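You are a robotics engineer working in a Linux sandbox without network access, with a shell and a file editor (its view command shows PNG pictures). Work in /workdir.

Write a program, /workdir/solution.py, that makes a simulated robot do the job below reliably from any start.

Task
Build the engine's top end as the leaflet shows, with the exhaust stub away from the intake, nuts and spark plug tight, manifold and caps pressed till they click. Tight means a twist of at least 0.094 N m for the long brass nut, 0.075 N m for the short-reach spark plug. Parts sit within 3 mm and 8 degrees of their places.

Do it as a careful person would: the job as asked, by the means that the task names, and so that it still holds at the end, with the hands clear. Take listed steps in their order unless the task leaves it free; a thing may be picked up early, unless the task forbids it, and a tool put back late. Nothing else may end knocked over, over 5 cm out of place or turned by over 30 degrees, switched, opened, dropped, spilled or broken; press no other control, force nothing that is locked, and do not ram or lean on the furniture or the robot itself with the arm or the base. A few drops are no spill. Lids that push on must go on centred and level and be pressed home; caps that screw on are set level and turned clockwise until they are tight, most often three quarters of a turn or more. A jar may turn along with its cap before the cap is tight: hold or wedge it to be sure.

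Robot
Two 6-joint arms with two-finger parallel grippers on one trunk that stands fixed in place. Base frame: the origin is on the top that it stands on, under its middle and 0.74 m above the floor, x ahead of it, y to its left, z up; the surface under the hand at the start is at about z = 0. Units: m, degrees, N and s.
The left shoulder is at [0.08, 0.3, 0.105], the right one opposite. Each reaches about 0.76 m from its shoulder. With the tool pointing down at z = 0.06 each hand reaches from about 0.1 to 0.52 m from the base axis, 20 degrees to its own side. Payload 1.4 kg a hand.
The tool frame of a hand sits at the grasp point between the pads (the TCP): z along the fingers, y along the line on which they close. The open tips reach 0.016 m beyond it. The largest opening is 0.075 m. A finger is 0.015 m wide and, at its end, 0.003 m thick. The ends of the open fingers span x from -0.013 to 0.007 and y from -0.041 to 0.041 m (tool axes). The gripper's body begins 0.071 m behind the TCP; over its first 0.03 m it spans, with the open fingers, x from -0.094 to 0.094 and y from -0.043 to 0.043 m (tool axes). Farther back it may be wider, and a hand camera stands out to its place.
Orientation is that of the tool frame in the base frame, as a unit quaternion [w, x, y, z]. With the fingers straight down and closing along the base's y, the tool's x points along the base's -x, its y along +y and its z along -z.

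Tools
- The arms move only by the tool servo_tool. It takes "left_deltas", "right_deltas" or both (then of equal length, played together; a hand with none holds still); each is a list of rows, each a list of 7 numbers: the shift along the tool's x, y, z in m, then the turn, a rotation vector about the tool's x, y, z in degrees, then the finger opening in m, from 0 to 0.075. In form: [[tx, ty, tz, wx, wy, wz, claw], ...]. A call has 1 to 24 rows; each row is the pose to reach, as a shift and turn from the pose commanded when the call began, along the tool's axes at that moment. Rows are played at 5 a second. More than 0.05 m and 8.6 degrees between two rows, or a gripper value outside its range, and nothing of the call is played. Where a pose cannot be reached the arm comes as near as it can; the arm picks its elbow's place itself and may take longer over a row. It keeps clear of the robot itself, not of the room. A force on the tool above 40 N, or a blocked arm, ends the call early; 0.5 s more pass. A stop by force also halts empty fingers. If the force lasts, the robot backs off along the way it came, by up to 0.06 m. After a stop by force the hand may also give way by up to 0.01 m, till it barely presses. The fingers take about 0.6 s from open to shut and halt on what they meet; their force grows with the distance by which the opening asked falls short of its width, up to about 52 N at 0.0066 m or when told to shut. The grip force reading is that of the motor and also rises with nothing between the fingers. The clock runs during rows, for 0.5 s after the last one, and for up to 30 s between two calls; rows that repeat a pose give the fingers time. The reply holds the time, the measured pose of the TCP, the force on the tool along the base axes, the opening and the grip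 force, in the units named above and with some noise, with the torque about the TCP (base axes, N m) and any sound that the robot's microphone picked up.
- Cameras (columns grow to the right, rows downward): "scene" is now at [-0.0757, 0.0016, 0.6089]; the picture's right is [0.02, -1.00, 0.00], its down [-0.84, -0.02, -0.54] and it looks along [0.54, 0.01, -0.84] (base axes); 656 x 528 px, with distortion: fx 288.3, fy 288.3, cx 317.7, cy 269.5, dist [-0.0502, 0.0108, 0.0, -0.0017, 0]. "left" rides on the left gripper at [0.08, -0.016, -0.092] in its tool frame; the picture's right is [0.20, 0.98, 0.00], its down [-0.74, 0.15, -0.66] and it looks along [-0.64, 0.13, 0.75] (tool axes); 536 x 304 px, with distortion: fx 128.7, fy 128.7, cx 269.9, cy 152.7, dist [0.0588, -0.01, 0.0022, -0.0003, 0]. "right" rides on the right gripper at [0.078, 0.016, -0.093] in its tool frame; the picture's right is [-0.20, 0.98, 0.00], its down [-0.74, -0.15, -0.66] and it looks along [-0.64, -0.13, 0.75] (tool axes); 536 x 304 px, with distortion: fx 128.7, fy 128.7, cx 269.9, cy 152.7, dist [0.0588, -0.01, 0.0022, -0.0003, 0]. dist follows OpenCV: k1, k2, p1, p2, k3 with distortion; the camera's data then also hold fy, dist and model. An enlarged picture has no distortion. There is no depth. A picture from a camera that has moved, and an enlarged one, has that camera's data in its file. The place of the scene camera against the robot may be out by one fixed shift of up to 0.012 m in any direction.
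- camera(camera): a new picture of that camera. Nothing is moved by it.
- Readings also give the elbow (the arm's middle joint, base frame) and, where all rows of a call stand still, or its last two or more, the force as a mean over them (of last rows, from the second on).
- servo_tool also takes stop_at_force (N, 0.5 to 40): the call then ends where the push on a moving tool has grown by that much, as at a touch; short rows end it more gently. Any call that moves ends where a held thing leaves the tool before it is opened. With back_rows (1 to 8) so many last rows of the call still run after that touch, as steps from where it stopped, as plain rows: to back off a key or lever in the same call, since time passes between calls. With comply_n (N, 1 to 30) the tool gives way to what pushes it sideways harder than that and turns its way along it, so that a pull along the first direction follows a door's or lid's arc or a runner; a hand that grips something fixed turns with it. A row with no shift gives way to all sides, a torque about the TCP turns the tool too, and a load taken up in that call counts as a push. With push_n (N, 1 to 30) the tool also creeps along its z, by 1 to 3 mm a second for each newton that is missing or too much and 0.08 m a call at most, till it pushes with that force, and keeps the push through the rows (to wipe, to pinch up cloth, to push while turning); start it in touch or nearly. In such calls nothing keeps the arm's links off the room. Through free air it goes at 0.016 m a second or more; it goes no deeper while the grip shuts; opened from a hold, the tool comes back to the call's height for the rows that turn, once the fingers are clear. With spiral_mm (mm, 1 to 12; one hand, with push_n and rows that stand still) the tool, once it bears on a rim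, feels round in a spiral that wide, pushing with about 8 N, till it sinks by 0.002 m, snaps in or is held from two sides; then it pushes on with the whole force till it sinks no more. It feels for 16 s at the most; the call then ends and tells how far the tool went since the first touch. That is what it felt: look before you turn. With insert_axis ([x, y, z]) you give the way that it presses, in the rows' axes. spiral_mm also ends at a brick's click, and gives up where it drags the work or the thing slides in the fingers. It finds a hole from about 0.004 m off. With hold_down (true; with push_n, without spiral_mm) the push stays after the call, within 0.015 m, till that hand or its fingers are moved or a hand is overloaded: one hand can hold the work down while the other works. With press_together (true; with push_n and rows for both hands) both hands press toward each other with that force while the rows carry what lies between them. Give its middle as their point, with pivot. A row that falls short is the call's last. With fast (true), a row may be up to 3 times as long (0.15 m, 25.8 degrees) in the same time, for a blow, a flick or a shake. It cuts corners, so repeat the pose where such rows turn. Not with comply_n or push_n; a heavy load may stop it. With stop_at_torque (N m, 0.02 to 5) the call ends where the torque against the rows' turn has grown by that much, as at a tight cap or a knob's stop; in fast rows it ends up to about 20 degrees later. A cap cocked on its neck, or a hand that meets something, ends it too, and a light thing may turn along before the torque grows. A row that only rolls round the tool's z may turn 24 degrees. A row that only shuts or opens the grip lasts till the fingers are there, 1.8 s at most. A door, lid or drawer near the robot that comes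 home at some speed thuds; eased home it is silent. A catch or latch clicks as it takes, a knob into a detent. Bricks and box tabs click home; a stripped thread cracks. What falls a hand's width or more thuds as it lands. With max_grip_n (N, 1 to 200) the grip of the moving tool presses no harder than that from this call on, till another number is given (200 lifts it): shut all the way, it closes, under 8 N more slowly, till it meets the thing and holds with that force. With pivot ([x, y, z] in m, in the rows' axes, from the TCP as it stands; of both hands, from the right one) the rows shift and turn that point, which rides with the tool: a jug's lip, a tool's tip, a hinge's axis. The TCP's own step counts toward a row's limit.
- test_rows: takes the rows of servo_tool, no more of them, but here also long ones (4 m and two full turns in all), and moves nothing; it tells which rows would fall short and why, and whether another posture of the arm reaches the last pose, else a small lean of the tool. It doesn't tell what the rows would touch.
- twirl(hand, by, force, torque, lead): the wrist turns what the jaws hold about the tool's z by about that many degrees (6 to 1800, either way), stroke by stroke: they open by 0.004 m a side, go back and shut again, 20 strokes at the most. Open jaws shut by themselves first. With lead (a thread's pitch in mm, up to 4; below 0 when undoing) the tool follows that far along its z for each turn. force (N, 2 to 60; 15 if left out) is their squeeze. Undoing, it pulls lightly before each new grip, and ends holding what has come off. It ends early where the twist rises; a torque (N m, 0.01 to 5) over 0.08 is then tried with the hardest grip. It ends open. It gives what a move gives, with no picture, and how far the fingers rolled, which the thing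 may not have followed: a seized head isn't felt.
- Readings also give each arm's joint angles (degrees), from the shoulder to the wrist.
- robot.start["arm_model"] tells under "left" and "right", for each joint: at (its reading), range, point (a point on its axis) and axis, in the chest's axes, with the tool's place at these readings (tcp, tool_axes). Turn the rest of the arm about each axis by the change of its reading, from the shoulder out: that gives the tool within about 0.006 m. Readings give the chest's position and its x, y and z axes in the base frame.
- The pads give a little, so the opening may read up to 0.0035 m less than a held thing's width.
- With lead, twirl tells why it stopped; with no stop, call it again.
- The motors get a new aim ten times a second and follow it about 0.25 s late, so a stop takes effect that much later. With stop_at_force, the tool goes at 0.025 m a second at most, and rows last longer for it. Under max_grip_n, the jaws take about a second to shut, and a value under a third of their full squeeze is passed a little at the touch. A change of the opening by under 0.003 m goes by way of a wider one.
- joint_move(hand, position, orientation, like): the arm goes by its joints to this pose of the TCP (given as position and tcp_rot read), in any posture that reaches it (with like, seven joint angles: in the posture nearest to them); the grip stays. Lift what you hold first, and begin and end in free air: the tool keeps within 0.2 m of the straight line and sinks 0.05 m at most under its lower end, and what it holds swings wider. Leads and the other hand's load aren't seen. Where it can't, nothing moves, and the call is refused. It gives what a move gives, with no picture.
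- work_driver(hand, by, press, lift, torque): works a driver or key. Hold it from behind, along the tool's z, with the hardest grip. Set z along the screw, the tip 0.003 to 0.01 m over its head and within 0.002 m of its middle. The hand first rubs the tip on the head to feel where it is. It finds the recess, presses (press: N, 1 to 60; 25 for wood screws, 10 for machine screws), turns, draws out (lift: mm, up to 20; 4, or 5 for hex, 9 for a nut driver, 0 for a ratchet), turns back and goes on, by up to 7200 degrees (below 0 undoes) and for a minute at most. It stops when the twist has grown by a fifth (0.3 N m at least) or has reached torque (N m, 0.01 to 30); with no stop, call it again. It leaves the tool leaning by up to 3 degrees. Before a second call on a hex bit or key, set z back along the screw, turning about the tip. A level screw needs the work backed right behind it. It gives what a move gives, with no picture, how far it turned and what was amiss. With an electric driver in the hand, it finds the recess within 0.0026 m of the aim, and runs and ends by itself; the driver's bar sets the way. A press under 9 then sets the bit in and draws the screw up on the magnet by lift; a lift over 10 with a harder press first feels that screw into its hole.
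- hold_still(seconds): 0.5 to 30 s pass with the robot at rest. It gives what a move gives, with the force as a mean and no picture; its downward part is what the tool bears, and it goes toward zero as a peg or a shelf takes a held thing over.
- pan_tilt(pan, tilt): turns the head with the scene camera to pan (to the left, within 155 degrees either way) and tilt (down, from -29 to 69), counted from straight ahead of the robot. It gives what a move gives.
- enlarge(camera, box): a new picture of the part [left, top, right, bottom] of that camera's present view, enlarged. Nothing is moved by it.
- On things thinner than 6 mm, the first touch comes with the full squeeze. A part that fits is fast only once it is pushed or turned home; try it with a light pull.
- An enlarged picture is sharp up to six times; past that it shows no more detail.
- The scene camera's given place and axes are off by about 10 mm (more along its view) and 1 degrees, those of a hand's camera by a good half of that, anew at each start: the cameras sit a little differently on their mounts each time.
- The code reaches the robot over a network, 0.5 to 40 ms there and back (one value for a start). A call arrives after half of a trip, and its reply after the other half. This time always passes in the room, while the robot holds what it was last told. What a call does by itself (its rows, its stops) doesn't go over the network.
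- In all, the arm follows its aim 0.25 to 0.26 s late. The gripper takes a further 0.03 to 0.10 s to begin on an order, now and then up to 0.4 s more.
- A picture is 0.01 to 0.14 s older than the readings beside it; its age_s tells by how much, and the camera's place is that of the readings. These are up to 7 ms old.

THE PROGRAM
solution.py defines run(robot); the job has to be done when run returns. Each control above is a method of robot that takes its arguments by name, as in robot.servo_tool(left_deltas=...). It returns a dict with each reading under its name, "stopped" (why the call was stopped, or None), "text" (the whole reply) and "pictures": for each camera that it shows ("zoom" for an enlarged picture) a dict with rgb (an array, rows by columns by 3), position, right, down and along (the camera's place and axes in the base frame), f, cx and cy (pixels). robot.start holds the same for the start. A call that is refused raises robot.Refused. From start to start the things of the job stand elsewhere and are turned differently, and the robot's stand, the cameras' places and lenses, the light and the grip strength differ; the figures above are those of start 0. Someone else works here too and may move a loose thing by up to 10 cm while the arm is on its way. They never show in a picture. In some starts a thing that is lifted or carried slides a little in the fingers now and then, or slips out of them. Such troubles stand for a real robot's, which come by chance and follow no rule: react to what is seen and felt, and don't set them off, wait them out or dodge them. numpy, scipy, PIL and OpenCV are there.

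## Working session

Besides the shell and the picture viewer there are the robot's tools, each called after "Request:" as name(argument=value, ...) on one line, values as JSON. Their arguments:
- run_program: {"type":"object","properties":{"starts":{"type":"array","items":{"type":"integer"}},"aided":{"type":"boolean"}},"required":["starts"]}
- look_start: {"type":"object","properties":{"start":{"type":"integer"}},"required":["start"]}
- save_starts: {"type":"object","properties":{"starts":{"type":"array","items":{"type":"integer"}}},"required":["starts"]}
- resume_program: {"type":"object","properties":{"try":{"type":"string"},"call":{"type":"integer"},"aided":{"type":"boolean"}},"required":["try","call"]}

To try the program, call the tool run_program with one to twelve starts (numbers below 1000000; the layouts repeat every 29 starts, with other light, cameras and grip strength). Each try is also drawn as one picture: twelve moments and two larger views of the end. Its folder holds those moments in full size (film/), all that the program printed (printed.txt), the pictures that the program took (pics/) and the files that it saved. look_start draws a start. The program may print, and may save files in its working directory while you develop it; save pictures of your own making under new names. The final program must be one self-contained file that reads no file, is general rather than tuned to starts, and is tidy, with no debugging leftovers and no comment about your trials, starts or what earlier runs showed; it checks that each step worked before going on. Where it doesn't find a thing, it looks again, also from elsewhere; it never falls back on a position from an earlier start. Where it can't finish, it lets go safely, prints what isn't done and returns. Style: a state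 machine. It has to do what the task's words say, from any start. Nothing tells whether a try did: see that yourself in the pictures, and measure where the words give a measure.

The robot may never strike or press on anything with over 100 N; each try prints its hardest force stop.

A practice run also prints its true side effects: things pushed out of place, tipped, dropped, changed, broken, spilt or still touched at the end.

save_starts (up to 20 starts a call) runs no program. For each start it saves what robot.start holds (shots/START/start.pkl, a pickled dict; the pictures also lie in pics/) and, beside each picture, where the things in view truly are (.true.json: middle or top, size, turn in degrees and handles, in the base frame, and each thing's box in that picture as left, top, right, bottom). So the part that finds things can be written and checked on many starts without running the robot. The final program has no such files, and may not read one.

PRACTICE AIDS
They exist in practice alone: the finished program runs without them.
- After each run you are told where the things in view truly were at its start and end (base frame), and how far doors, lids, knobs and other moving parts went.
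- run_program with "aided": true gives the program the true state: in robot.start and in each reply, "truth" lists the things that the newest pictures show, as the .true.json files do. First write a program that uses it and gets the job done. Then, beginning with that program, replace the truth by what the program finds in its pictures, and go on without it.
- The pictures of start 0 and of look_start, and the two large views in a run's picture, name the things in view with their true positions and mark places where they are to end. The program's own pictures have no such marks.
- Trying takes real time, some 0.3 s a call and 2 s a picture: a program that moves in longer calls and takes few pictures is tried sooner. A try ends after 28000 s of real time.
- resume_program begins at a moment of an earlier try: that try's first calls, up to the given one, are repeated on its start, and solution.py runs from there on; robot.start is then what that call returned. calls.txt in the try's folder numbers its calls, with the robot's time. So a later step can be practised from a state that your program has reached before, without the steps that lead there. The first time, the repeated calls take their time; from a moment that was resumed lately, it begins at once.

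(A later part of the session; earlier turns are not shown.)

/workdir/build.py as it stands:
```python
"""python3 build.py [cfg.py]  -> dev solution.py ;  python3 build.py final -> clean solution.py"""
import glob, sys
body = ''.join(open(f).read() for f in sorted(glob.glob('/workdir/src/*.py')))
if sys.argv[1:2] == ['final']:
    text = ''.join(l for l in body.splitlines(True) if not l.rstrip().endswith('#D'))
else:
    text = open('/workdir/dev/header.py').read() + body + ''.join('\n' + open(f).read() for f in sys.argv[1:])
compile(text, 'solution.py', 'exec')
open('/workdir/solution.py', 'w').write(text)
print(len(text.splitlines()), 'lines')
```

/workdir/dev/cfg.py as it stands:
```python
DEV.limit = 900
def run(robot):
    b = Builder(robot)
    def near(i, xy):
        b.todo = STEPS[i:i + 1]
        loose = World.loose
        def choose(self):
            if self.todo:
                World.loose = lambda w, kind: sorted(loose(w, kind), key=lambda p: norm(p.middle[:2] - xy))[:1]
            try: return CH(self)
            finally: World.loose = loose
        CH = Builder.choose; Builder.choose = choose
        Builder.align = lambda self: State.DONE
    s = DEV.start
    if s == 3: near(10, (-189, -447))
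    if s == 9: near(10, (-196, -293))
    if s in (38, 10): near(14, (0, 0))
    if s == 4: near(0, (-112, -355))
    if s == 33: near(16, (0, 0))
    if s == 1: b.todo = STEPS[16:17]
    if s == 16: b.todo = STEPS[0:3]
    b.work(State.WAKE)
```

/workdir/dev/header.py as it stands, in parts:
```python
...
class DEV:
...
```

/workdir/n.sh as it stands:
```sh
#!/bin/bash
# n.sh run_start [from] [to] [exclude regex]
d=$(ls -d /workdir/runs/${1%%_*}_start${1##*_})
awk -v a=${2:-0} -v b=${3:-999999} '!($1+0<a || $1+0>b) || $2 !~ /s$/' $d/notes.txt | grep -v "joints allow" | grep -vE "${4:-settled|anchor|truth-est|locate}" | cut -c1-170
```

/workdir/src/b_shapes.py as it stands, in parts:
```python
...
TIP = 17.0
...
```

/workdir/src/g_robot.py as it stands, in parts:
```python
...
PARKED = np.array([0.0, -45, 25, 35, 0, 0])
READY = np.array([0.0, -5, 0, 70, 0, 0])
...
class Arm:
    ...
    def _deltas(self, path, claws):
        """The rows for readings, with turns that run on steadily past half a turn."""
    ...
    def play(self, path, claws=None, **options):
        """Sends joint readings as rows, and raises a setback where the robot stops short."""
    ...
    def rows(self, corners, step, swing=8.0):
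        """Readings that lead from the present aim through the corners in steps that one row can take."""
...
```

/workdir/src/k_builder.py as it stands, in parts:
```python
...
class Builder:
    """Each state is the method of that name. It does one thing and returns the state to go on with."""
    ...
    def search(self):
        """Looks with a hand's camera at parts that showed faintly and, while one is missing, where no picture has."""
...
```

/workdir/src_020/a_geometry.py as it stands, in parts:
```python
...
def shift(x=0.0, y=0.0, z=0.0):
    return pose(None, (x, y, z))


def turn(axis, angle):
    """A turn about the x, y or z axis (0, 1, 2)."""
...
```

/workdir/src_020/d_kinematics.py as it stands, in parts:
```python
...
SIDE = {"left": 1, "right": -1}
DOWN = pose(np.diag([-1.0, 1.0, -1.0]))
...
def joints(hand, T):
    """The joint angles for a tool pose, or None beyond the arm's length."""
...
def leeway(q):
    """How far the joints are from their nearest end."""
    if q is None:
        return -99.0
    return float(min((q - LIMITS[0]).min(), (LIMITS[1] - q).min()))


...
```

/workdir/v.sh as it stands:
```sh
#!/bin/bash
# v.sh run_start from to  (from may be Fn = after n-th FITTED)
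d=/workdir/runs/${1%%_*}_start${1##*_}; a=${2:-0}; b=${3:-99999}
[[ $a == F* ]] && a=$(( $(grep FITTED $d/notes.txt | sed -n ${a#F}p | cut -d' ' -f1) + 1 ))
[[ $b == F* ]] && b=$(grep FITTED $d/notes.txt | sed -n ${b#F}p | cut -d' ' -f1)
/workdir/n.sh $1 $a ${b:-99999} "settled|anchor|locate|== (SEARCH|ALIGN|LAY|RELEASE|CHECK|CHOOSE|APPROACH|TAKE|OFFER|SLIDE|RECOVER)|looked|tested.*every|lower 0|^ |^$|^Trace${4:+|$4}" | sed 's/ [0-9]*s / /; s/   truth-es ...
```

Request:
run_program(starts=[3,9,38,10,4,33,1,16], aided=true)

```text
start 3: the program ran to its end; ended at 156 s after 88 calls; force stops 0; side effects: te nut1 is still touched; picture: runs/022_start3/film.png
truly, at the start (base frame, m): hollow dowel middle [0.42, -0.215, 0.01], turned -136.0 degrees; hollow dowel middle [0.335, -0.146, 0.019], turned 105.0 degrees; green base gasket middle [0.257, 0.28, 0.018], turned -90.0 degrees; finned cylinder middle [0.437, 0.494, 0.028], turned 109.0 degrees; copper head gasket middle [0.258, 0.39, 0.018], turned -90.0 degrees; cylinder head middle [0.421, 0.178, 0.012], turned 53.0 degrees; thick head washer middle [0.346, 0.407, 0.019], turned -91.0 degrees; thick head washer middle [0.315, 0.36, 0.011], turned -91.0 degrees; thick head washer middle [0.316, 0.327, 0.011], turned -89.0 degrees; thick head washer middle [0.33, 0.289, 0.011], turned -88.0 degrees; reed valve middle [0.23, -0.053, 0.011], turned -179.0 degrees; long brass nut middle [0.464, -0.26, 0.009], turned -158.0 degrees; long brass nut middle [0.091, -0.158, 0.009], turned 13.0 degrees; long brass nut middle [0.184, 0.187, 0.009], turned -110.0 degrees; short-reach spark plug middle [0.412, -0.081, 0.034], turned -69.0 degrees; orange suppressor cap middle [0.087, -0.079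, 0.022], turned 60.0 degrees
truly, at the end (base frame, m): hollow dowel middle [0.42, -0.215, 0.01], turned -136.0 degrees; hollow dowel middle [0.335, -0.146, 0.019], turned 105.0 degrees; green base gasket middle [0.257, 0.28, 0.018], turned -90.0 degrees; finned cylinder middle [0.437, 0.494, 0.028], turned 109.0 degrees; copper head gasket middle [0.258, 0.39, 0.018], turned -90.0 degrees; cylinder head middle [0.421, 0.178, 0.012], turned 53.0 degrees; thick head washer middle [0.346, 0.407, 0.019], turned -91.0 degrees; thick head washer middle [0.315, 0.36, 0.011], turned -91.0 degrees; thick head washer middle [0.316, 0.327, 0.011], turned -89.0 degrees; thick head washer middle [0.33, 0.289, 0.011], turned -88.0 degrees; reed valve middle [0.23, -0.053, 0.011], turned -179.0 degrees; long brass nut middle [0.464, -0.26, 0.009], turned -158.0 degrees; long brass nut middle [0.328, 0.081, 0.192], turned -89.0 degrees; long brass nut middle [0.184, 0.187, 0.009], turned -110.0 degrees; short-reach spark plug middle [0.412, -0.081, 0.034], turned -69.0 degrees; orange suppressor cap middle [0.087, -0.079, 0.022], turned 60.0 degrees

start 9: the program crashed; ended at 177 s after 1104 calls; force stops 0; side effects: none; picture: runs/022_start9/film.png
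truly, at the start (base frame, m): hollow dowel middle [0.357, -0.296, 0.019], turned 29.0 degrees; hollow dowel middle [0.4, 0.063, 0.01], turned -35.0 degrees; green base gasket middle [0.261, 0.232, 0.018], turned -88.0 degrees; finned cylinder middle [0.442, 0.199, 0.028], turned 68.0 degrees; copper head gasket middle [0.281, 0.329, 0.018], turned -95.0 degrees; cylinder head middle [0.509, 0.342, 0.012], turned -12.0 degrees; thick head washer middle [0.345, 0.354, 0.019], turned -91.0 degrees; thick head washer middle [0.345, 0.309, 0.019], turned -90.0 degrees; thick head washer middle [0.345, 0.267, 0.019], turned -92.0 degrees; thick head washer middle [0.333, 0.235, 0.014], turned -88.0 degrees; reed valve middle [0.364, -0.224, 0.027], turned -161.0 degrees; long brass nut middle [0.114, -0.238, 0.009], turned -138.0 degrees; long brass nut middle [0.496, -0.235, 0.009], turned 6.0 degrees; long brass nut middle [0.49, -0.346, 0.009], turned -37.0 degrees; long brass nut middle [0.123, -0.057, 0.009], turned -11.0 degrees; short-reach spark plug middle [0.054, -0.207, 0.048], turned 14.0 degrees
truly, at the end (base frame, m): hollow dowel middle [0.357, -0.296, 0.019], turned 29.0 degrees; hollow dowel middle [0.4, 0.063, 0.01], turned -35.0 degrees; green base gasket middle [0.261, 0.232, 0.018], turned -88.0 degrees; finned cylinder middle [0.442, 0.199, 0.028], turned 68.0 degrees; copper head gasket middle [0.281, 0.329, 0.018], turned -95.0 degrees; cylinder head middle [0.509, 0.342, 0.012], turned -12.0 degrees; thick head washer middle [0.345, 0.354, 0.019], turned -91.0 degrees; thick head washer middle [0.345, 0.309, 0.019], turned -90.0 degrees; thick head washer middle [0.345, 0.267, 0.019], turned -92.0 degrees; thick head washer middle [0.333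, 0.235, 0.014], turned -88.0 degrees; reed valve middle [0.364, -0.224, 0.027], turned -161.0 degrees; long brass nut middle [0.114, -0.238, 0.009], turned -138.0 degrees; long brass nut middle [0.496, -0.235, 0.009], turned 6.0 degrees; long brass nut middle [0.49, -0.346, 0.009], turned -37.0 degrees; long brass nut middle [0.123, -0.057, 0.009], turned -11.0 degrees; short-reach spark plug middle [0.055, -0.208, 0.048], turned 13.0 degrees
Traceback (most recent call last):
  File "solution.py", line 2690, in run
    b.work(State.WAKE)
    ~~~~~~^^^^^^^^^^^^
  File "solution.py", line 2308, in work
    snapshot(self, state)  #D
    ~~~~~~~~^^^^^^^^^^^^^
  File "solution.py", line 50, in snapshot
    if time.time() - DEV.wall > DEV.limit or os.path.exists('/workdir/STOP'): raise TimeoutError('dev limit')
                                                                              ^^^^^^^^^^^^^^^^^^^^^^^^^^^^^^^
TimeoutError: dev limit

start 38: the program crashed; ended at 278 s after 648 calls; force stops 0; side effects: none; picture: runs/022_start38/film.png
truly, at the start (base frame, m): hollow dowel middle [0.357, -0.296, 0.019], turned 29.0 degrees; hollow dowel middle [0.4, 0.063, 0.01], turned -35.0 degrees; green base gasket middle [0.261, 0.232, 0.018], turned -88.0 degrees; finned cylinder middle [0.442, 0.199, 0.028], turned 68.0 degrees; copper head gasket middle [0.281, 0.329, 0.018], turned -95.0 degrees; cylinder head middle [0.509, 0.342, 0.012], turned -12.0 degrees; thick head washer middle [0.345, 0.354, 0.019], turned -91.0 degrees; thick head washer middle [0.345, 0.309, 0.019], turned -90.0 degrees; thick head washer middle [0.345, 0.267, 0.019], turned -92.0 degrees; thick head washer middle [0.333, 0.235, 0.014], turned -88.0 degrees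; reed valve middle [0.364, -0.224, 0.027], turned -161.0 degrees; long brass nut middle [0.114, -0.238, 0.009], turned -138.0 degrees; long brass nut middle [0.496, -0.235, 0.009], turned 6.0 degrees; long brass nut middle [0.49, -0.346, 0.009], turned -37.0 degrees; long brass nut middle [0.123, -0.057, 0.009], turned -11.0 degrees; short-reach spark plug middle [0.054, -0.207, 0.048], turned 14.0 degrees
truly, at the end (base frame, m): hollow dowel middle [0.357, -0.296, 0.019], turned 29.0 degrees; hollow dowel middle [0.4, 0.063, 0.01], turned -35.0 degrees; green base gasket middle [0.261, 0.232, 0.018], turned -88.0 degrees; finned cylinder middle [0.442, 0.199, 0.028], turned 68.0 degrees; copper head gasket middle [0.281, 0.329, 0.018], turned -95.0 degrees; cylinder head middle [0.509, 0.342, 0.012], turned -12.0 degrees; thick head washer middle [0.345, 0.354, 0.019], turned -91.0 degrees; thick head washer middle [0.345, 0.309, 0.019], turned -90.0 degrees; thick head washer middle [0.345, 0.267, 0.019], turned -92.0 degrees; thick head washer middle [0.333, 0.235, 0.014], turned -88.0 degrees; reed valve middle [0.364, -0.224, 0.027], turned -161.0 degrees; long brass nut middle [0.114, -0.238, 0.009], turned -138.0 degrees; long brass nut middle [0.496, -0.235, 0.009], turned 6.0 degrees; long brass nut middle [0.49, -0.346, 0.009], turned -37.0 degrees; long brass nut middle [0.123, -0.057, 0.009], turned -11.0 degrees; short-reach spark plug middle [0.055, -0.208, 0.048], turned 12.0 degrees
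Traceback (most recent call last):
  File "solution.py", line 2690, in run
    b.work(State.WAKE)
    ~~~~~~^^^^^^^^^^^^
  File "solution.py", line 2308, in work
    snapshot(self, state)  #D
    ~~~~~~~~^^^^^^^^^^^^^
  File "solution.py", line 50, in snapshot
    if time.time() - DEV.wall > DEV.limit or os.path.exists('/workdir/STOP'): raise TimeoutError('dev limit')
                                                                              ^^^^^^^^^^^^^^^^^^^^^^^^^^^^^^^
TimeoutError: dev limit

start 10: the program crashed; ended at 264 s after 664 calls; force stops 0; side effects: none; picture: runs/022_start10/film.png
truly, at the start (base frame, m): hollow dowel middle [0.42, -0.023, 0.01], turned -15.0 degrees; hollow dowel middle [0.497, -0.005, 0.01], turned 11.0 degrees; green base gasket middle [0.258, 0.23, 0.018], turned -90.0 degrees; finned cylinder middle [0.443, 0.29, 0.028], turned 145.0 degrees; copper head gasket middle [0.269, 0.328, 0.018], turned -90.0 degrees; cylinder head middle [0.429, 0.44, 0.012], turned -155.0 degrees; thick head washer middle [0.328, 0.359, 0.011], turned -90.0 degrees; thick head washer middle [0.333, 0.318, 0.011], turned -87.0 degrees; thick head washer middle [0.345, 0.261, 0.019], turned -90.0 degrees; thick head washer middle [0.329, 0.222, 0.011], turned -92.0 degrees; reed valve middle [0.266, -0.078, 0.018], turned -99.0 degrees; long brass nut middle [0.467, 0.073, 0.009], turned -97.0 degrees; long brass nut middle [0.4, -0.063, 0.009], turned 161.0 degrees; long brass nut middle [0.175, -0.158, 0.009], turned -175.0 degrees; long brass nut middle [0.153, 0.049, 0.009], turned 16.0 degrees; short-reach spark plug middle [0.063, -0.206, 0.048], turned 89.0 degrees
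truly, at the end (base frame, m): hollow dowel middle [0.42, -0.023, 0.01], turned -15.0 degrees; hollow dowel middle [0.497, -0.005, 0.01], turned 11.0 degrees; green base gasket middle [0.258, 0.23, 0.018], turned -90.0 degrees; finned cylinder middle [0.443, 0.29, 0.028], turned 145.0 degrees; copper head gasket middle [0.269, 0.328, 0.018], turned -90.0 degrees; cylinder head middle [0.429, 0.44, 0.012], turned -155.0 degrees; thick head washer middle [0.328, 0.359, 0.011], turned -90.0 degrees; thick head washer middle [0.333, 0.318, 0.011], turned -87.0 degrees; thick head washer middle [0.345, 0.261, 0.019], turned -90.0 degrees; thick head washer middle [0.329, 0.222, 0.011], turned -92.0 degrees; reed valve middle [0.266, -0.078, 0.018], turned -99.0 degrees; long brass nut middle [0.467, 0.073, 0.009], turned -97.0 degrees; long brass nut middle [0.4, -0.063, 0.009], turned 161.0 degrees; long brass nut middle [0.175, -0.158, 0.009], turned -175.0 degrees; long brass nut middle [0.153, 0.049, 0.009], turned 16.0 degrees; short-reach spark plug middle [0.065, -0.205, 0.048], turned 87.0 degrees
Traceback (most recent call last):
  File "solution.py", line 2690, in run
    b.work(State.WAKE)
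    ~~~~~~^^^^^^^^^^^^
  File "solution.py", line 2308, in work
    snapshot(self, state)  #D
    ~~~~~~~~^^^^^^^^^^^^^
  File "solution.py", line 50, in snapshot
    if time.time() - DEV.wall > DEV.limit or os.path.exists('/workdir/STOP'): raise TimeoutError('dev limit')
                                                                              ^^^^^^^^^^^^^^^^^^^^^^^^^^^^^^^
TimeoutError: dev limit

start 4: the program crashed; ended at 444 s after 128 calls; force stops 0; side effects: none; picture: runs/022_start4/film.png
truly, at the start (base frame, m): hollow dowel middle [0.359, 0.063, 0.01], turned -73.0 degrees; green base gasket middle [0.207, 0.18, 0.018], turned -90.0 degrees; finned cylinder middle [-0.018, 0.126, 0.028], turned -169.0 degrees; copper head gasket middle [0.231, 0.287, 0.018], turned -94.0 degrees; cylinder head middle [0.368, 0.365, 0.012], turned 53.0 degrees; thick head washer middle [0.295, 0.307, 0.019], turned -90.0 degrees; thick head washer middle [0.295, 0.259, 0.019], turned -90.0 degrees; thick head washer middle [0.295, 0.211, 0.019], turned -90.0 degrees; thick head washer middle [0.281, 0.165, 0.011], turned -88.0 degrees; reed valve middle [0.034, -0.131, 0.011], turned -34.0 degrees; long brass nut middle [0.209, -0.169, 0.007], turned -175.0 degrees; long brass nut middle [0.386, -0.012, 0.009], turned 28.0 degrees; long brass nut middle [0.309, -0.151, 0.009], turned -49.0 degrees; long brass nut middle [0.194, -0.226, 0.018], turned -35.0 degrees; short-reach spark plug middle [0.13, 0.098, 0.034], turned 106.0 degrees; orange suppressor cap middle [0.386, -0.066, 0.022], turned 124.0 degrees
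truly, at the end (base frame, m): hollow dowel middle [0.359, 0.063, 0.01], turned -73.0 degrees; green base gasket middle [0.207, 0.18, 0.018], turned -90.0 degrees; finned cylinder middle [-0.018, 0.126, 0.028], turned -169.0 degrees; copper head gasket middle [0.231, 0.287, 0.018], turned -94.0 degrees; cylinder head middle [0.368, 0.365, 0.012], turned 53.0 degrees; thick head washer middle [0.295, 0.307, 0.019], turned -90.0 degrees; thick head washer middle [0.295, 0.259, 0.019], turned -90.0 degrees; thick head washer middle [0.295, 0.211, 0.019], turned -90.0 degrees; thick head washer middle [0.281, 0.165, 0.011], turned -88.0 degrees; reed valve middle [0.034, -0.131, 0.011], turned -34.0 degrees; long brass nut middle [0.209, -0.169, 0.007], turned -175.0 degrees; long brass nut middle [0.386, -0.012, 0.009], turned 28.0 degrees; long brass nut middle [0.309, -0.151, 0.009], turned -49.0 degrees; long brass nut middle [0.194, -0.226, 0.018], turned -35.0 degrees; short-reach spark plug middle [0.13, 0.098, 0.034], turned 106.0 degrees; orange suppressor cap middle [0.386, -0.066, 0.022], turned 124.0 degrees
Traceback (most recent call last):
  File "solution.py", line 2690, in run
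    b.work(State.WAKE)
    ~~~~~~^^^^^^^^^^^^
  File "solution.py", line 2308, in work
    snapshot(self, state)  #D
    ~~~~~~~~^^^^^^^^^^^^^
  File "solution.py", line 50, in snapshot
    if time.time() - DEV.wall > DEV.limit or os.path.exists('/workdir/STOP'): raise TimeoutError('dev limit')
                                                                              ^^^^^^^^^^^^^^^^^^^^^^^^^^^^^^^
TimeoutError: dev limit

start 33: the program ran to its end; ended at 207 s after 115 calls; force stops 0; side effects: te reed is still touched; picture: runs/022_start33/film.png
truly, at the start (base frame, m): hollow dowel middle [0.359, 0.063, 0.01], turned -73.0 degrees; green base gasket middle [0.207, 0.18, 0.018], turned -90.0 degrees; finned cylinder middle [-0.018, 0.126, 0.028], turned -169.0 degrees; copper head gasket middle [0.231, 0.287, 0.018], turned -94.0 degrees; cylinder head middle [0.368, 0.365, 0.012], turned 53.0 degrees; thick head washer middle [0.295, 0.307, 0.019], turned -90.0 degrees; thick head washer middle [0.295, 0.259, 0.019], turned -90.0 degrees; thick head washer middle [0.295, 0.211, 0.019], turned -90.0 degrees; thick head washer middle [0.281, 0.165, 0.011], turned -88.0 degrees; reed valve middle [0.034, -0.131, 0.011], turned -34.0 degrees; long brass nut middle [0.209, -0.169, 0.007], turned -175.0 degrees; long brass nut middle [0.386, -0.012, 0.009], turned 28.0 degrees; long brass nut middle [0.309, -0.151, 0.009], turned -49.0 degrees; long brass nut middle [0.194, -0.226, 0.018], turned -35.0 degrees; short-reach spark plug middle [0.13, 0.098, 0.034], turned 106.0 degrees; orange suppressor cap middle [0.386, -0.066, 0.022], turned 124.0 degrees
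truly, at the end (base frame, m): hollow dowel middle [0.359, 0.063, 0.01], turned -73.0 degrees; hollow dowel middle [0.148, -0.35, 0.004], turned 94.0 degrees; green base gasket middle [0.207, 0.18, 0.018], turned -90.0 degrees; finned cylinder middle [-0.018, 0.126, 0.028], turned -169.0 degrees; copper head gasket middle [0.231, 0.287, 0.018], turned -94.0 degrees; cylinder head middle [0.368, 0.365, 0.012], turned 53.0 degrees; thick head washer middle [0.295, 0.307, 0.019], turned -90.0 degrees; thick head washer middle [0.295, 0.259, 0.019], turned -90.0 degrees; thick head washer middle [0.295, 0.211, 0.019], turned -90.0 degrees; thick head washer middle [0.281, 0.165, 0.011], turned -88.0 degrees; reed valve middle [0.255, -0.076, 0.104], turned -92.0 degrees; long brass nut middle [0.209, -0.169, 0.007], turned -175.0 degrees; long brass nut middle [0.386, -0.012, 0.009], turned 28.0 degrees; long brass nut middle [0.309, -0.151, 0.009], turned -49.0 degrees; long brass nut middle [0.194, -0.226, 0.018], turned -35.0 degrees; short-reach spark plug middle [0.13, 0.098, 0.034], turned 106.0 degrees

start 1: the program ran to its end; ended at 189 s after 107 calls; force stops 0; side effects: none; picture: runs/022_start1/film.png
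truly, at the start (base frame, m): hollow dowel middle [0.097, -0.169, 0.01], turned -7.0 degrees; hollow dowel middle [0.155, -0.052, 0.01], turned 164.0 degrees; green base gasket middle [0.207, 0.28, 0.018], turned -90.0 degrees; finned cylinder middle [0.374, -0.008, 0.028], turned 57.0 degrees; copper head gasket middle [0.236, 0.379, 0.017], turned -98.0 degrees; cylinder head middle [0.388, 0.195, 0.012], turned 138.0 degrees; thick head washer middle [0.295, 0.407, 0.019], turned -90.0 degrees; thick head washer middle [0.295, 0.359, 0.019], turned -90.0 degrees; thick head washer middle [0.295, 0.311, 0.019], turned -90.0 degrees; thick head washer middle [0.264, 0.302, 0.011], turned -85.0 degrees; reed valve middle [0.4, -0.125, 0.018], turned -4.0 degrees; long brass nut middle [0.285, -0.358, 0.009], turned -129.0 degrees; long brass nut middle [0.074, -0.029, 0.009], turned -171.0 degrees; long brass nut middle [0.211, -0.177, 0.018], turned -31.0 degrees; long brass nut middle [0.28, -0.138, 0.018], turned 103.0 degrees; short-reach spark plug middle [0.223, -0.121, 0.043], turned 155.0 degrees
truly, at the end (base frame, m): hollow dowel middle [0.097, -0.169, 0.01], turned -7.0 degrees; hollow dowel middle [0.155, -0.052, 0.01], turned 164.0 degrees; green base gasket middle [0.207, 0.28, 0.018], turned -90.0 degrees; finned cylinder middle [0.374, -0.008, 0.028], turned 57.0 degrees; copper head gasket middle [0.236, 0.379, 0.017], turned -98.0 degrees; cylinder head middle [0.388, 0.195, 0.012], turned 138.0 degrees; thick head washer middle [0.295, 0.407, 0.019], turned -90.0 degrees; thick head washer middle [0.295, 0.359, 0.019], turned -90.0 degrees; thick head washer middle [0.295, 0.311, 0.019], turned -90.0 degrees; thick head washer middle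 [0.264, 0.302, 0.011], turned -85.0 degrees; reed valve middle [0.26, 0.023, 0.078], turned 91.0 degrees; long brass nut middle [0.285, -0.358, 0.009], turned -129.0 degrees; long brass nut middle [0.074, -0.029, 0.009], turned -171.0 degrees; long brass nut middle [0.211, -0.177, 0.018], turned -31.0 degrees; long brass nut middle [0.28, -0.138, 0.018], turned 103.0 degrees; short-reach spark plug middle [0.223, -0.121, 0.043], turned 155.0 degrees

start 16: the program ran to its end; ended at 299 s after 263 calls; force stops 0; side effects: none; picture: runs/022_start16/film.png
truly, at the start (base frame, m): hollow dowel middle [0.125, -0.436, 0.01], turned 116.0 degrees; hollow dowel middle [0.475, -0.11, 0.01], turned 11.0 degrees; green base gasket middle [0.266, 0.141, 0.018], turned -88.0 degrees; finned cylinder middle [0.457, -0.015, 0.028], turned 109.0 degrees; copper head gasket middle [0.258, 0.24, 0.018], turned -90.0 degrees; cylinder head middle [0.435, 0.124, 0.012], turned -149.0 degrees; thick head washer middle [0.345, 0.257, 0.019], turned -90.0 degrees; thick head washer middle [0.332, 0.195, 0.011], turned -94.0 degrees; thick head washer middle [0.345, 0.161, 0.019], turned -90.0 degrees; thick head washer middle [0.345, 0.113, 0.019], turned -90.0 degrees; reed valve middle [0.113, -0.175, 0.018], turned -137.0 degrees; long brass nut middle [0.38, -0.177, 0.007], turned -151.0 degrees; long brass nut middle [0.187, -0.055, 0.009], turned -160.0 degrees; long brass nut middle [0.19, -0.111, 0.009], turned 20.0 degrees; long brass nut middle [0.264, -0.271, 0.018], turned -133.0 degrees; short-reach spark plug middle [0.303, 0.058, 0.012], turned 119.0 degrees
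truly, at the end (base frame, m): hollow dowel middle [0.29, -0.019, 0.089], turned -8.0 degrees; hollow dowel middle [0.33, -0.071, 0.089], turned 38.0 degrees; green base gasket middle [0.31, -0.044, 0.085], turned -89.0 degrees; finned cylinder middle [0.457, -0.015, 0.028], turned 109.0 degrees; copper head gasket middle [0.258, 0.24, 0.018], turned -90.0 degrees; cylinder head middle [0.435, 0.124, 0.012], turned -149.0 degrees; thick head washer middle [0.345, 0.257, 0.019], turned -90.0 degrees; thick head washer middle [0.332, 0.195, 0.011], turned -94.0 degrees; thick head washer middle [0.345, 0.161, 0.019], turned -90.0 degrees; thick head washer middle [0.345, 0.113, 0.019], turned -90.0 degrees; reed valve middle [0.113, -0.175, 0.018], turned -137.0 degrees; long brass nut middle [0.38, -0.177, 0.007], turned -151.0 degrees; long brass nut middle [0.187, -0.055, 0.009], turned -160.0 degrees; long brass nut middle [0.19, -0.111, 0.009], turned 20.0 degrees; long brass nut middle [0.264, -0.271, 0.018], turned -133.0 degrees; short-reach spark plug middle [0.303, 0.058, 0.012], turned 119.0 degrees
```

```bash
cd /workdir; for s in 9 38 10 4; do echo "--- $s"; ./v.sh 022_$s 40 2000 "tested|found" | head -14; grep tested runs/022_start$s/notes.txt | head -3 | cut -c1-330; grep -c tested runs/022_start$s/notes.txt; tail -1 runs/022_start$s/log.txt | grep -o "wall.*"; done; grep tested runs/022_start3/notes.txt | cut -c1-200
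```

```text
--- 9
68 plan 7.36 right 15 spare 14 shallow 0 slide 0 lift -5.9 bite 5.3 tips 27.2 False [-196.0 -293.1 9.00] 0.00
70 refind nut 0.73 [-0.20 1.22 1.98] z 1.79 tilt 1.48 unrest 1.97
70   T [-0.42 -0.91 -1.77] z [0.00 18.0] tilt 0 yaw -138.00
310 == PEER nut
468 == PEER nut
627 == PEER nut
786 == PEER nut
945 == PEER nut
43 59s tested left [-81.5 41.6 -16.4 30.0 -15.4 20.7] left hand would fall short: row 16, 17, 18, 19, 20, 21, 22 (row 16: the arm would meet the other arm; short by 0.024 m and 0.0 degrees; no clear posture reaches the last pose from here)
44 59s tested left [-80.8 38.6 -8.86 20.8 -17.6 19.8] left hand would fall short: row 16, 17, 18, 19, 20, 21, 22 (row 16: the arm would meet the other arm; short by 0.024 m and 0.0 degrees; no clear posture reaches the last pose from here)
45 59s tested left [-80.0 35.8 -1.39 11.4 -19.8 18.9] left hand would fall short: row 16, 17, 18, 19, 20, 21, 22 (row 16: the arm would meet the other arm; short by 0.024 m and 0.0 degrees; no clear posture reaches the last pose from here)
1050
wall 837 cpu 92
--- 38
44 refind washer 0.82 [0.27 -0.06 -0.05] z 16.94 tilt 0.07 unrest 0.05
44   T [-0.95 -0.57 0.81] z [17.0 20.0] tilt 0 yaw -91.00
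351 == PEER spark plug
488 == PEER spark plug
45 65s tested left [-84.1 36.0 -9.34 32.3 -30.1 41.0] left hand would fall short: row 18, 19, 20, 21, 22 (row 18: the arm would meet the robot's body; short by 0.015 m and 0.0 degrees; no clear posture reaches the last pose from here)
46 65s tested left [-83.0 34.1 -3.86 24.9 -34.0 39.8] left hand would fall short: row 18, 19, 20, 21, 22 (row 18: the arm would meet the robot's body; short by 0.015 m and 0.0 degrees; no clear posture reaches the last pose from here)
47 65s tested left [-81.7 32.4 1.73 17.1 -38.0 38.3] left hand would fall short: row 18, 19, 20, 21, 22 (row 18: the arm would meet the robot's body; short by 0.014 m and 0.0 degrees; no clear posture reaches the last pose from here)
529
wall 836 cpu 102
--- 10
374 == PEER spark plug
631 == PEER spark plug
43 62s tested left [-85.3 38.9 -16.5 40.3 -19.6 31.7] left hand would fall short: row 18, 19, 20, 21, 22 (row 18: the arm would meet the other arm; short by 0.041 m and 0.0 degrees; no clear posture reaches the last pose from here)
44 62s tested left [-84.4 35.7 -9.43 32.1 -22.6 31.1] left hand would fall short: row 18, 19, 20, 21, 22 (row 18: the arm would meet the other arm; short by 0.046 m and 0.0 degrees; no clear posture reaches the last pose from here)
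45 62s tested left [-83.4 32.6 -2.26 23.7 -25.6 30.3] left hand would fall short: row 18, 19, 20, 21, 22 (row 18: the arm would meet the robot's body; short by 0.019 m and 0.0 degrees; no clear posture reaches the last pose from here)
553
wall 909 cpu 96
--- 4
49 refind reed valve 0.64 [-1.45 -2.79 -0.61] z -2.24 tilt 55.41 unrest 2.25
49   T [1.18 3.92 1.65] z [-12.0 35.0] tilt 54 yaw -34.00
67 == PEER dowel
88 == PEER dowel
108 == PEER dowel
50 77s tested right [-29.4 -42.0 65.4 58.2 9.30 -47.4] right hand would fall short: row 17, 18, 19, 20, 21, 22 (row 17: the arm would meet the robot's body; short by 0.018 m and 0.0 degrees; no clear posture reaches the last pose from here; it does with the tool turned by [6.0, 13.0, 2.0] degrees about t
51 77s tested right [-29.4 -42.0 65.4 58.2 9.30 -47.4] right hand would fall short: row 17, 18, 19, 20, 21, 22 (row 17: the arm would meet the robot's body; short by 0.018 m and 0.0 degrees; no clear posture reaches the last pose from here; it does with the tool turned by [6.0, 13.0, 2.0] degrees about t
52 77s tested right [-46.0 -43.5 66.1 63.0 22.6 -78.6] right hand would fall short: row 17, 18, 19, 20, 21, 22 (row 17: the arm would meet the robot's body; short by 0.023 m and 0.0 degrees; no clear posture reaches the last pose from here; it does with the tool turned by [2.0, 14.0, 4.0] degrees about t
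72
wall 841 cpu 329
70 131s tested right [91.1 -46.4 66.8 48.0 -21.5 44.5] right hand would fall short: row 21, 22 (row 21: the arm would meet the robot's body; short by 0.004 m and 0.0 degrees; no clear posture reaches 
71 131s tested right [57.0 -20.4 55.6 64.4 29.0 -108.3] every row is in reach
75 142s tested right [90.5 -47.1 66.7 48.6 -21.1 44.4] right hand would fall short: row 20, 21, 22 (row 20: the arm would meet the robot's body; short by 0.005 m and 0.0 degrees; no clear posture reac
76 142s tested right [56.2 -20.5 55.5 65.1 29.3 -109.0] every row is in reach
```

```bash
cd /workdir; f() { sed 's/ [0-9]*s tested//; s/[a-z]* hand would fall short: row//; s/the arm would meet//; s/; no clear.*//; s/; another.*//; s/ and 0.0 degrees//; s/short by//' | cut -c1-150; }; grep "tested right" runs/022_start9/notes.txt | f | head -32; echo; grep "tested right" runs/022_start10/notes.txt | f | awk '{print $(NF-1), $0}' | sort -n | cut -d' ' -f3- | uniq | head -12; echo;  grep "tested" runs/022_start4/notes.txt | f | head -17
```

```text
57 right [74.6 5.05 32.9 29.8 6.81 -12.7] every row is in reach
58 right [73.7 1.11 38.2 23.6 8.34 -12.9] every row is in reach
59 right [72.8 -2.61 43.5 17.3 9.99 -13.0] every row is in reach
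60 right [38.7 -40.9 63.7 60.8 -1.11 28.6]  17, 18, 19, 20, 21, 22 (row 17:  the robot's body;  0.024 m
61 right [35.7 -35.0 62.6 60.5 1.15 25.6]  17, 18, 19, 20, 21, 22 (row 17:  the robot's body;  0.023 m
62 right [32.9 -28.4 60.9 60.3 2.94 22.7]  17, 18, 19, 20, 21, 22 (row 17:  the robot's body;  0.017 m
63 right [30.7 -21.9 59.1 60.4 4.37 20.3]  17, 18, 21 (row 17:  the robot's body;  0.009 m
64 right [15.0 -26.8 61.6 61.8 6.31 34.5]  17, 18, 19, 20, 21, 22 (row 17:  the robot's body;  0.04 m
65 right [29.0 -15.5 57.1 60.9 5.53 18.3] every row is in reach
66 right [76.3 5.04 32.9 29.9 -4.02 17.2] every row is in reach
67 right [77.2 1.10 38.1 23.9 -5.73 17.6] every row is in reach
68 right [78.2 -2.60 43.3 17.7 -7.59 17.9] every row is in reach
71 right [74.7 5.14 32.9 29.8 6.93 -12.7] every row is in reach
72 right [73.8 1.19 38.2 23.6 8.47 -12.9] every row is in reach
73 right [72.9 -2.53 43.5 17.3 10.1 -13.0] every row is in reach
74 right [40.0 -39.1 62.8 61.4 -2.14 32.9]  17, 18, 19, 20, 21, 22 (row 17:  the robot's body;  0.02 m
75 right [36.6 -33.6 61.7 61.2 0.37 29.6]  17, 18, 19, 20, 21, 22 (row 17:  the robot's body;  0.019 m
76 right [33.4 -27.3 60.1 61.0 2.38 26.4]  17, 18, 19, 20, 21, 22 (row 17:  the robot's body;  0.012 m
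77 right [30.9 -21.0 58.4 61.2 4.01 23.7]  17, 18 (row 17:  the robot's body;  0.006 m
78 right [15.8 -26.8 61.2 62.7 5.74 38.5]  17, 18, 19, 20, 21, 22 (row 17:  the robot's body;  0.024 m
79 right [28.9 -14.8 56.5 61.6 5.35 21.4]  17 (row 17:  the robot's body;  0.003 m
80 right [12.7 -21.5 60.3 62.7 8.01 35.1]  17, 18, 19, 20, 21, 22 (row 17:  the robot's body;  0.024 m
81 right [27.3 -8.66 54.6 62.3 6.47 19.4]  17 (row 17:  the robot's body;  0.005 m
82 right [9.65 -15.4 59.0 62.6 9.79 31.5]  17, 18, 19, 20, 21, 22 (row 17:  the robot's body;  0.02 m
83 right [7.16 -9.31 57.7 62.8 11.3 28.4]  17, 18, 19, 20, 21, 22 (row 17:  the robot's body;  0.017 m
84 right [76.4 5.12 32.9 29.9 -3.90 17.2] every row is in reach
85 right [77.3 1.19 38.1 23.9 -5.61 17.6] every row is in reach
86 right [78.3 -2.52 43.3 17.7 -7.46 17.9] every row is in reach
87 right [26.2 -3.21 53.2 63.3 7.52 17.9]  17, 18, 19, 20, 21, 22 (row 17:  the robot's body;  0.011 m
88 right [5.11 -3.18 56.2 63.1 12.5 25.6]  17, 18, 19, 20, 21, 22 (row 17:  the robot's body;  0.011 m
89 right [3.43 2.91 54.6 63.7 13.6 23.2]  17, 18 (row 17:  the robot's body;  0.008 m
90 right [74.7 5.14 32.9 29.8 6.93 -12.7] every row is in reach

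right [81.2 22.4 8.67 37.6 15.6 -34.3] every row is in reach
right [79.7 19.4 14.1 31.3 19.0 -34.4] every row is in reach
right [83.6 20.0 12.6 31.2 2.81 -3.98] every row is in reach
right [83.3 16.2 19.3 23.3 3.39 -3.88] every row is in reach
right [81.2 22.4 8.67 37.6 15.6 -34.3] every row is in reach
right [79.7 19.4 14.1 31.3 19.0 -34.4] every row is in reach
right [83.6 20.0 12.6 31.2 2.81 -3.98] every row is in reach
right [83.3 16.2 19.3 23.3 3.39 -3.88] every row is in reach
right [81.2 22.4 8.67 37.6 15.6 -34.3] every row is in reach
right [79.7 19.4 14.1 31.3 19.0 -34.4] every row is in reach
right [83.5 20.2 12.5 31.4 2.84 -4.24] every row is in reach
right [83.2 16.5 19.1 23.5 3.46 -4.15] every row is in reach

50 right [-29.4 -42.0 65.4 58.2 9.30 -47.4]  17, 18, 19, 20, 21, 22 (row 17:  the robot's body;  0.018 m
51 right [-29.4 -42.0 65.4 58.2 9.30 -47.4]  17, 18, 19, 20, 21, 22 (row 17:  the robot's body;  0.018 m
52 right [-46.0 -43.5 66.1 63.0 22.6 -78.6]  17, 18, 19, 20, 21, 22 (row 17:  the robot's body;  0.023 m
53 right [-36.9 -42.5 65.5 61.1 16.9 -69.7]  17, 18, 19, 20, 21, 22 (row 17:  the robot's body;  0.018 m
54 right [-30.0 -40.2 64.8 60.1 11.6 -63.1]  17, 18, 19, 20, 21, 22 (row 17:  the robot's body;  0.015 m
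55 right [-23.9 -36.9 63.9 59.4 6.82 -57.4]  17, 18, 19, 20, 21, 22 (row 17:  the robot's body;  0.012 m
56 right [-62.3 -41.3 67.2 65.6 3.18 83.9]  17, 18, 19, 20, 21, 22 (row 17:  the robot's body;  0.026 m
57 right [-71.7 -39.4 67.7 64.7 7.94 74.3]  17, 18, 19, 20, 21, 22 (row 17:  the robot's body;  0.028 m
58 right [-78.9 -36.3 68.2 63.8 12.3 66.9]  17, 18, 19, 20, 21, 22 (row 17:  the robot's body;  0.029 m
59 right [-46.0 -43.5 66.1 63.0 22.6 -78.6]  17, 18, 19, 20, 21, 22 (row 17:  the robot's body;  0.023 m
60 right [-36.9 -42.5 65.5 61.1 16.9 -69.7]  17, 18, 19, 20, 21, 22 (row 17:  the robot's body;  0.018 m
61 right [-30.0 -40.2 64.8 60.1 11.6 -63.1]  17, 18, 19, 20, 21, 22 (row 17:  the robot's body;  0.015 m
62 right [-23.9 -36.9 63.9 59.4 6.82 -57.4]  17, 18, 19, 20, 21, 22 (row 17:  the robot's body;  0.012 m
63 right [-17.8 -32.3 62.8 58.6 2.56 -51.5]  17, 18, 19, 20, 21, 22 (row 17:  the robot's body;  0.008 m
64 right [-71.7 -39.4 67.7 64.7 7.94 74.3]  17, 18, 19, 20, 21, 22 (row 17:  the robot's body;  0.028 m
65 right [-78.9 -36.3 68.2 63.8 12.3 66.9]  17, 18, 19, 20, 21, 22 (row 17:  the robot's body;  0.029 m
66 right [-86.3 -31.4 68.4 62.8 16.0 58.7]  17, 18, 19, 20, 21, 22 (row 17:  the robot's body;  0.028 m
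```

```bash
cd /workdir; cat > dev/probe3.py <<'E'
def run(robot):
    b = Builder(robot); out = []; rng = np.random.default_rng(DEV.start); t0 = time.time()
    for arm in b.rig.arms: arm.play(arm.rows([READY, PARKED], 45))
    arm = b.rig.arms[0 if DEV.start == 3 else 1]; s = SIDE[arm.hand]; home = np.array([0, -20, 0, 60, 0, 0.]); arm.play(arm.rows([home], 45))
    def test(qs, claw):
        way = [*np.linspace(home, np.r_[qs[0][0], home[1:5], qs[0][5]], 3)[1:]]; way += [*np.linspace(way[-1], qs[0], 3)[1:2]]
        text = robot.test_rows(**arm._deltas(way + qs, [claw] * 24))['text']
        m = re.search(r'fall short: row ([\d, ]+)\(row \d+: ([^;]*); short by ([\d.]+)', text)
        return m and (int(m[1].split(',')[0]) - 4, m[2], 1000 * float(m[3]))
    while time.time() - t0 < 330:
        which = rng.choice(3, p=(0.62, 0.1, 0.28)); z = rng.choice((2, 8, 20, 35, 60, 90))
        target = np.array([(60, 300 * s + rng.uniform(-70, 70) * (z < 40), z), (60, -300 * s + rng.uniform(0, 80) * s, z), (0, 0, z)][which])
        az = rng.uniform(-110, 110); d = turn(2, az)[:3, 0]
        R = turn(2, az + rng.normal(0, 50)) @ turn(1, rng.uniform(-5, 60)) @ turn(2, rng.uniform(-180, 180)) @ DOWN @ shift(z=-TIP)
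        at = lambda r: joints(arm.hand, shift(*target + r * d) @ R)
        rs = np.linspace(230, 20, 21); rs = rs[[leeway(at(r)) > 0.5 for r in rs]]
        if len(rs) < 12 or rs[-1] > 80 or np.abs(np.diff(rs)).max() > 11: continue
        claw = rng.choice((20, 20, 32, 70))
        try:
            r = test([at(r) for r in rs], claw)
            if not r or r[0] < 1 or 'joint' in r[1]: continue
            fine = rs[r[0]] + np.linspace(18, -2, 21); r = test([at(x) for x in fine], claw)
            if r and r[0] >= 1 and 'joint' not in r[1]: out.append((arm.hand, which, claw, at(fine[r[0]] + r[2]), r, d))
        except (robot.Refused, TypeError): pass
    pickle.dump(out, open('/workdir/tmp/probe3_%d.pkl' % DEV.start, 'wb'))
E
python3 build.py dev/probe3.py
```

```text
2693 lines
```

Request:
run_program(starts=[0,1,2,3], aided=true)

```text
start 0: the program ran to its end; ended at 18 s after 769 calls; force stops 0; side effects: none; picture: runs/023_start0/film.png
truly, at the start (base frame, m): hollow dowel middle [0.487, -0.166, 0.01], turned 64.0 degrees; hollow dowel middle [0.28, -0.385, 0.019], turned -111.0 degrees; green base gasket middle [0.269, 0.19, 0.018], turned -86.0 degrees; finned cylinder middle [0.425, 0.123, 0.028], turned 174.0 degrees; copper head gasket middle [0.258, 0.29, 0.018], turned -90.0 degrees; cylinder head middle [0.393, 0.413, 0.012], turned -84.0 degrees; thick head washer middle [0.333, 0.321, 0.014], turned -89.0 degrees; thick head washer middle [0.344, 0.258, 0.019], turned -90.0 degrees; thick head washer middle [0.345, 0.211, 0.019], turned -90.0 degrees; thick head washer middle [0.329, 0.158, 0.011], turned -91.0 degrees; reed valve middle [0.305, -0.263, 0.027], turned 134.0 degrees; long brass nut middle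 [0.428, -0.113, 0.009], turned -100.0 degrees; long brass nut middle [0.352, -0.438, 0.009], turned -122.0 degrees; long brass nut middle [0.521, -0.385, 0.009], turned -32.0 degrees; long brass nut middle [0.357, -0.056, 0.017], turned 15.0 degrees; short-reach spark plug middle [0.446, -0.077, 0.034], turned 176.0 degrees
truly, at the end (base frame, m): hollow dowel middle [0.487, -0.166, 0.01], turned 64.0 degrees; hollow dowel middle [0.28, -0.385, 0.019], turned -111.0 degrees; green base gasket middle [0.269, 0.19, 0.018], turned -86.0 degrees; finned cylinder middle [0.425, 0.123, 0.028], turned 174.0 degrees; copper head gasket middle [0.258, 0.29, 0.018], turned -90.0 degrees; cylinder head middle [0.393, 0.413, 0.012], turned -84.0 degrees; thick head washer middle [0.333, 0.321, 0.014], turned -89.0 degrees; thick head washer middle [0.344, 0.258, 0.019], turned -90.0 degrees; thick head washer middle [0.345, 0.211, 0.019], turned -90.0 degrees; thick head washer middle [0.329, 0.158, 0.011], turned -91.0 degrees; reed valve middle [0.305, -0.263, 0.027], turned 134.0 degrees; long brass nut middle [0.428, -0.113, 0.009], turned -100.0 degrees; long brass nut middle [0.352, -0.438, 0.009], turned -122.0 degrees; long brass nut middle [0.521, -0.385, 0.009], turned -32.0 degrees; short-reach spark plug middle [0.446, -0.077, 0.034], turned 176.0 degrees; orange suppressor cap middle [0.246, -0.224, 0.031], turned -111.0 degrees

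start 1: the program ran to its end; ended at 28 s after 713 calls; force stops 0; side effects: none; picture: runs/023_start1/film.png
truly, at the start (base frame, m): hollow dowel middle [0.097, -0.169, 0.01], turned -7.0 degrees; hollow dowel middle [0.155, -0.052, 0.01], turned 164.0 degrees; green base gasket middle [0.207, 0.28, 0.018], turned -90.0 degrees; finned cylinder middle [0.374, -0.008, 0.028], turned 57.0 degrees; copper head gasket middle [0.236, 0.379, 0.017], turned -98.0 degrees; cylinder head middle [0.388, 0.195, 0.012], turned 138.0 degrees; thick head washer middle [0.295, 0.407, 0.019], turned -90.0 degrees; thick head washer middle [0.295, 0.359, 0.019], turned -90.0 degrees; thick head washer middle [0.295, 0.311, 0.019], turned -90.0 degrees; thick head washer middle [0.264, 0.302, 0.011], turned -85.0 degrees; reed valve middle [0.4, -0.125, 0.018], turned -4.0 degrees; long brass nut middle [0.285, -0.358, 0.009], turned -129.0 degrees; long brass nut middle [0.074, -0.029, 0.009], turned -171.0 degrees; long brass nut middle [0.211, -0.177, 0.018], turned -31.0 degrees; long brass nut middle [0.28, -0.138, 0.018], turned 103.0 degrees; short-reach spark plug middle [0.223, -0.121, 0.043], turned 155.0 degrees
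truly, at the end (base frame, m): hollow dowel middle [0.097, -0.169, 0.01], turned -7.0 degrees; hollow dowel middle [0.155, -0.052, 0.01], turned 164.0 degrees; green base gasket middle [0.207, 0.28, 0.018], turned -90.0 degrees; finned cylinder middle [0.374, -0.008, 0.028], turned 57.0 degrees; copper head gasket middle [0.236, 0.379, 0.017], turned -98.0 degrees; cylinder head middle [0.388, 0.195, 0.012], turned 138.0 degrees; thick head washer middle [0.295, 0.407, 0.019], turned -90.0 degrees; thick head washer middle [0.295, 0.359, 0.019], turned -90.0 degrees; thick head washer middle [0.295, 0.311, 0.019], turned -90.0 degrees; thick head washer middle [0.264, 0.302, 0.011], turned -85.0 degrees; reed valve middle [0.4, -0.125, 0.018], turned -4.0 degrees; long brass nut middle [0.285, -0.358, 0.009], turned -129.0 degrees; long brass nut middle [0.074, -0.029, 0.009], turned -171.0 degrees; long brass nut middle [0.211, -0.177, 0.018], turned -31.0 degrees; long brass nut middle [0.28, -0.138, 0.018], turned 103.0 degrees; short-reach spark plug middle [0.223, -0.121, 0.043], turned 155.0 degrees

start 2: the program ran to its end; ended at 30 s after 713 calls; force stops 0; side effects: none; picture: runs/023_start2/film.png
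truly, at the start (base frame, m): hollow dowel middle [0.363, 0.007, 0.01], turned 9.0 degrees; hollow dowel middle [0.408, 0.037, 0.01], turned -56.0 degrees; green base gasket middle [0.219, 0.285, 0.018], turned -96.0 degrees; finned cylinder middle [0.406, 0.289, 0.028], turned 43.0 degrees; copper head gasket middle [0.235, 0.387, 0.018], turned -94.0 degrees; cylinder head middle [0.397, 0.118, 0.012], turned 7.0 degrees; thick head washer middle [0.295, 0.407, 0.019], turned -90.0 degrees; thick head washer middle [0.295, 0.359, 0.019], turned -90.0 degrees; thick head washer middle [0.295, 0.311, 0.019], turned -90.0 degrees; thick head washer middle [0.283, 0.264, 0.014], turned -88.0 degrees; reed valve middle [0.098, 0.099, 0.018], turned 89.0 degrees; long brass nut middle [0.23, -0.194, 0.018], turned -145.0 degrees; long brass nut middle [0.118, -0.197, 0.009], turned -84.0 degrees; long brass nut middle [0.31, -0.146, 0.018], turned 55.0 degrees; long brass nut middle [0.185, -0.036, 0.009], turned 138.0 degrees; short-reach spark plug middle [0.206, -0.103, 0.043], turned 54.0 degrees
truly, at the end (base frame, m): hollow dowel middle [0.363, 0.007, 0.01], turned 9.0 degrees; hollow dowel middle [0.408, 0.037, 0.01], turned -56.0 degrees; green base gasket middle [0.219, 0.285, 0.018], turned -96.0 degrees; finned cylinder middle [0.406, 0.289, 0.028], turned 43.0 degrees; copper head gasket middle [0.235, 0.387, 0.018], turned -94.0 degrees; cylinder head middle [0.397, 0.118, 0.012], turned 7.0 degrees; thick head washer middle [0.295, 0.407, 0.019], turned -90.0 degrees; thick head washer middle [0.295, 0.359, 0.019], turned -90.0 degrees; thick head washer middle [0.295, 0.311, 0.019], turned -90.0 degrees; thick head washer middle [0.283, 0.264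, 0.014], turned -88.0 degrees; reed valve middle [0.098, 0.099, 0.018], turned 89.0 degrees; long brass nut middle [0.23, -0.194, 0.018], turned -145.0 degrees; long brass nut middle [0.118, -0.197, 0.009], turned -84.0 degrees; long brass nut middle [0.31, -0.146, 0.018], turned 55.0 degrees; long brass nut middle [0.185, -0.036, 0.009], turned 138.0 degrees; short-reach spark plug middle [0.206, -0.103, 0.043], turned 54.0 degrees

start 3: the program ran to its end; ended at 23 s after 719 calls; force stops 0; side effects: none; picture: runs/023_start3/film.png
truly, at the start (base frame, m): hollow dowel middle [0.42, -0.215, 0.01], turned -136.0 degrees; hollow dowel middle [0.335, -0.146, 0.019], turned 105.0 degrees; green base gasket middle [0.257, 0.28, 0.018], turned -90.0 degrees; finned cylinder middle [0.437, 0.494, 0.028], turned 109.0 degrees; copper head gasket middle [0.258, 0.39, 0.018], turned -90.0 degrees; cylinder head middle [0.421, 0.178, 0.012], turned 53.0 degrees; thick head washer middle [0.346, 0.407, 0.019], turned -91.0 degrees; thick head washer middle [0.315, 0.36, 0.011], turned -91.0 degrees; thick head washer middle [0.316, 0.327, 0.011], turned -89.0 degrees; thick head washer middle [0.33, 0.289, 0.011], turned -88.0 degrees; reed valve middle [0.23, -0.053, 0.011], turned -179.0 degrees; long brass nut middle [0.464, -0.26, 0.009], turned -158.0 degrees; long brass nut middle [0.091, -0.158, 0.009], turned 13.0 degrees; long brass nut middle [0.184, 0.187, 0.009], turned -110.0 degrees; short-reach spark plug middle [0.412, -0.081, 0.034], turned -69.0 degrees; orange suppressor cap middle [0.087, -0.079, 0.022], turned 60.0 degrees
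truly, at the end (base frame, m): hollow dowel middle [0.42, -0.215, 0.01], turned -136.0 degrees; hollow dowel middle [0.335, -0.146, 0.019], turned 105.0 degrees; green base gasket middle [0.257, 0.28, 0.018], turned -90.0 degrees; finned cylinder middle [0.437, 0.494, 0.028], turned 109.0 degrees; copper head gasket middle [0.258, 0.39, 0.018], turned -90.0 degrees; cylinder head middle [0.421, 0.178, 0.012], turned 53.0 degrees; thick head washer middle [0.346, 0.407, 0.019], turned -91.0 degrees; thick head washer middle [0.315, 0.36, 0.011], turned -91.0 degrees; thick head washer middle [0.316, 0.327, 0.011], turned -89.0 degrees; thick head washer middle [0.33, 0.289, 0.011], turned -88.0 degrees; reed valve middle [0.23, -0.053, 0.011], turned -179.0 degrees; long brass nut middle [0.464, -0.26, 0.009], turned -158.0 degrees; long brass nut middle [0.091, -0.158, 0.009], turned 13.0 degrees; long brass nut middle [0.184, 0.187, 0.009], turned -110.0 degrees; short-reach spark plug middle [0.412, -0.081, 0.034], turned -69.0 degrees; orange suppressor cap middle [0.087, -0.079, 0.022], turned 60.0 degrees
```

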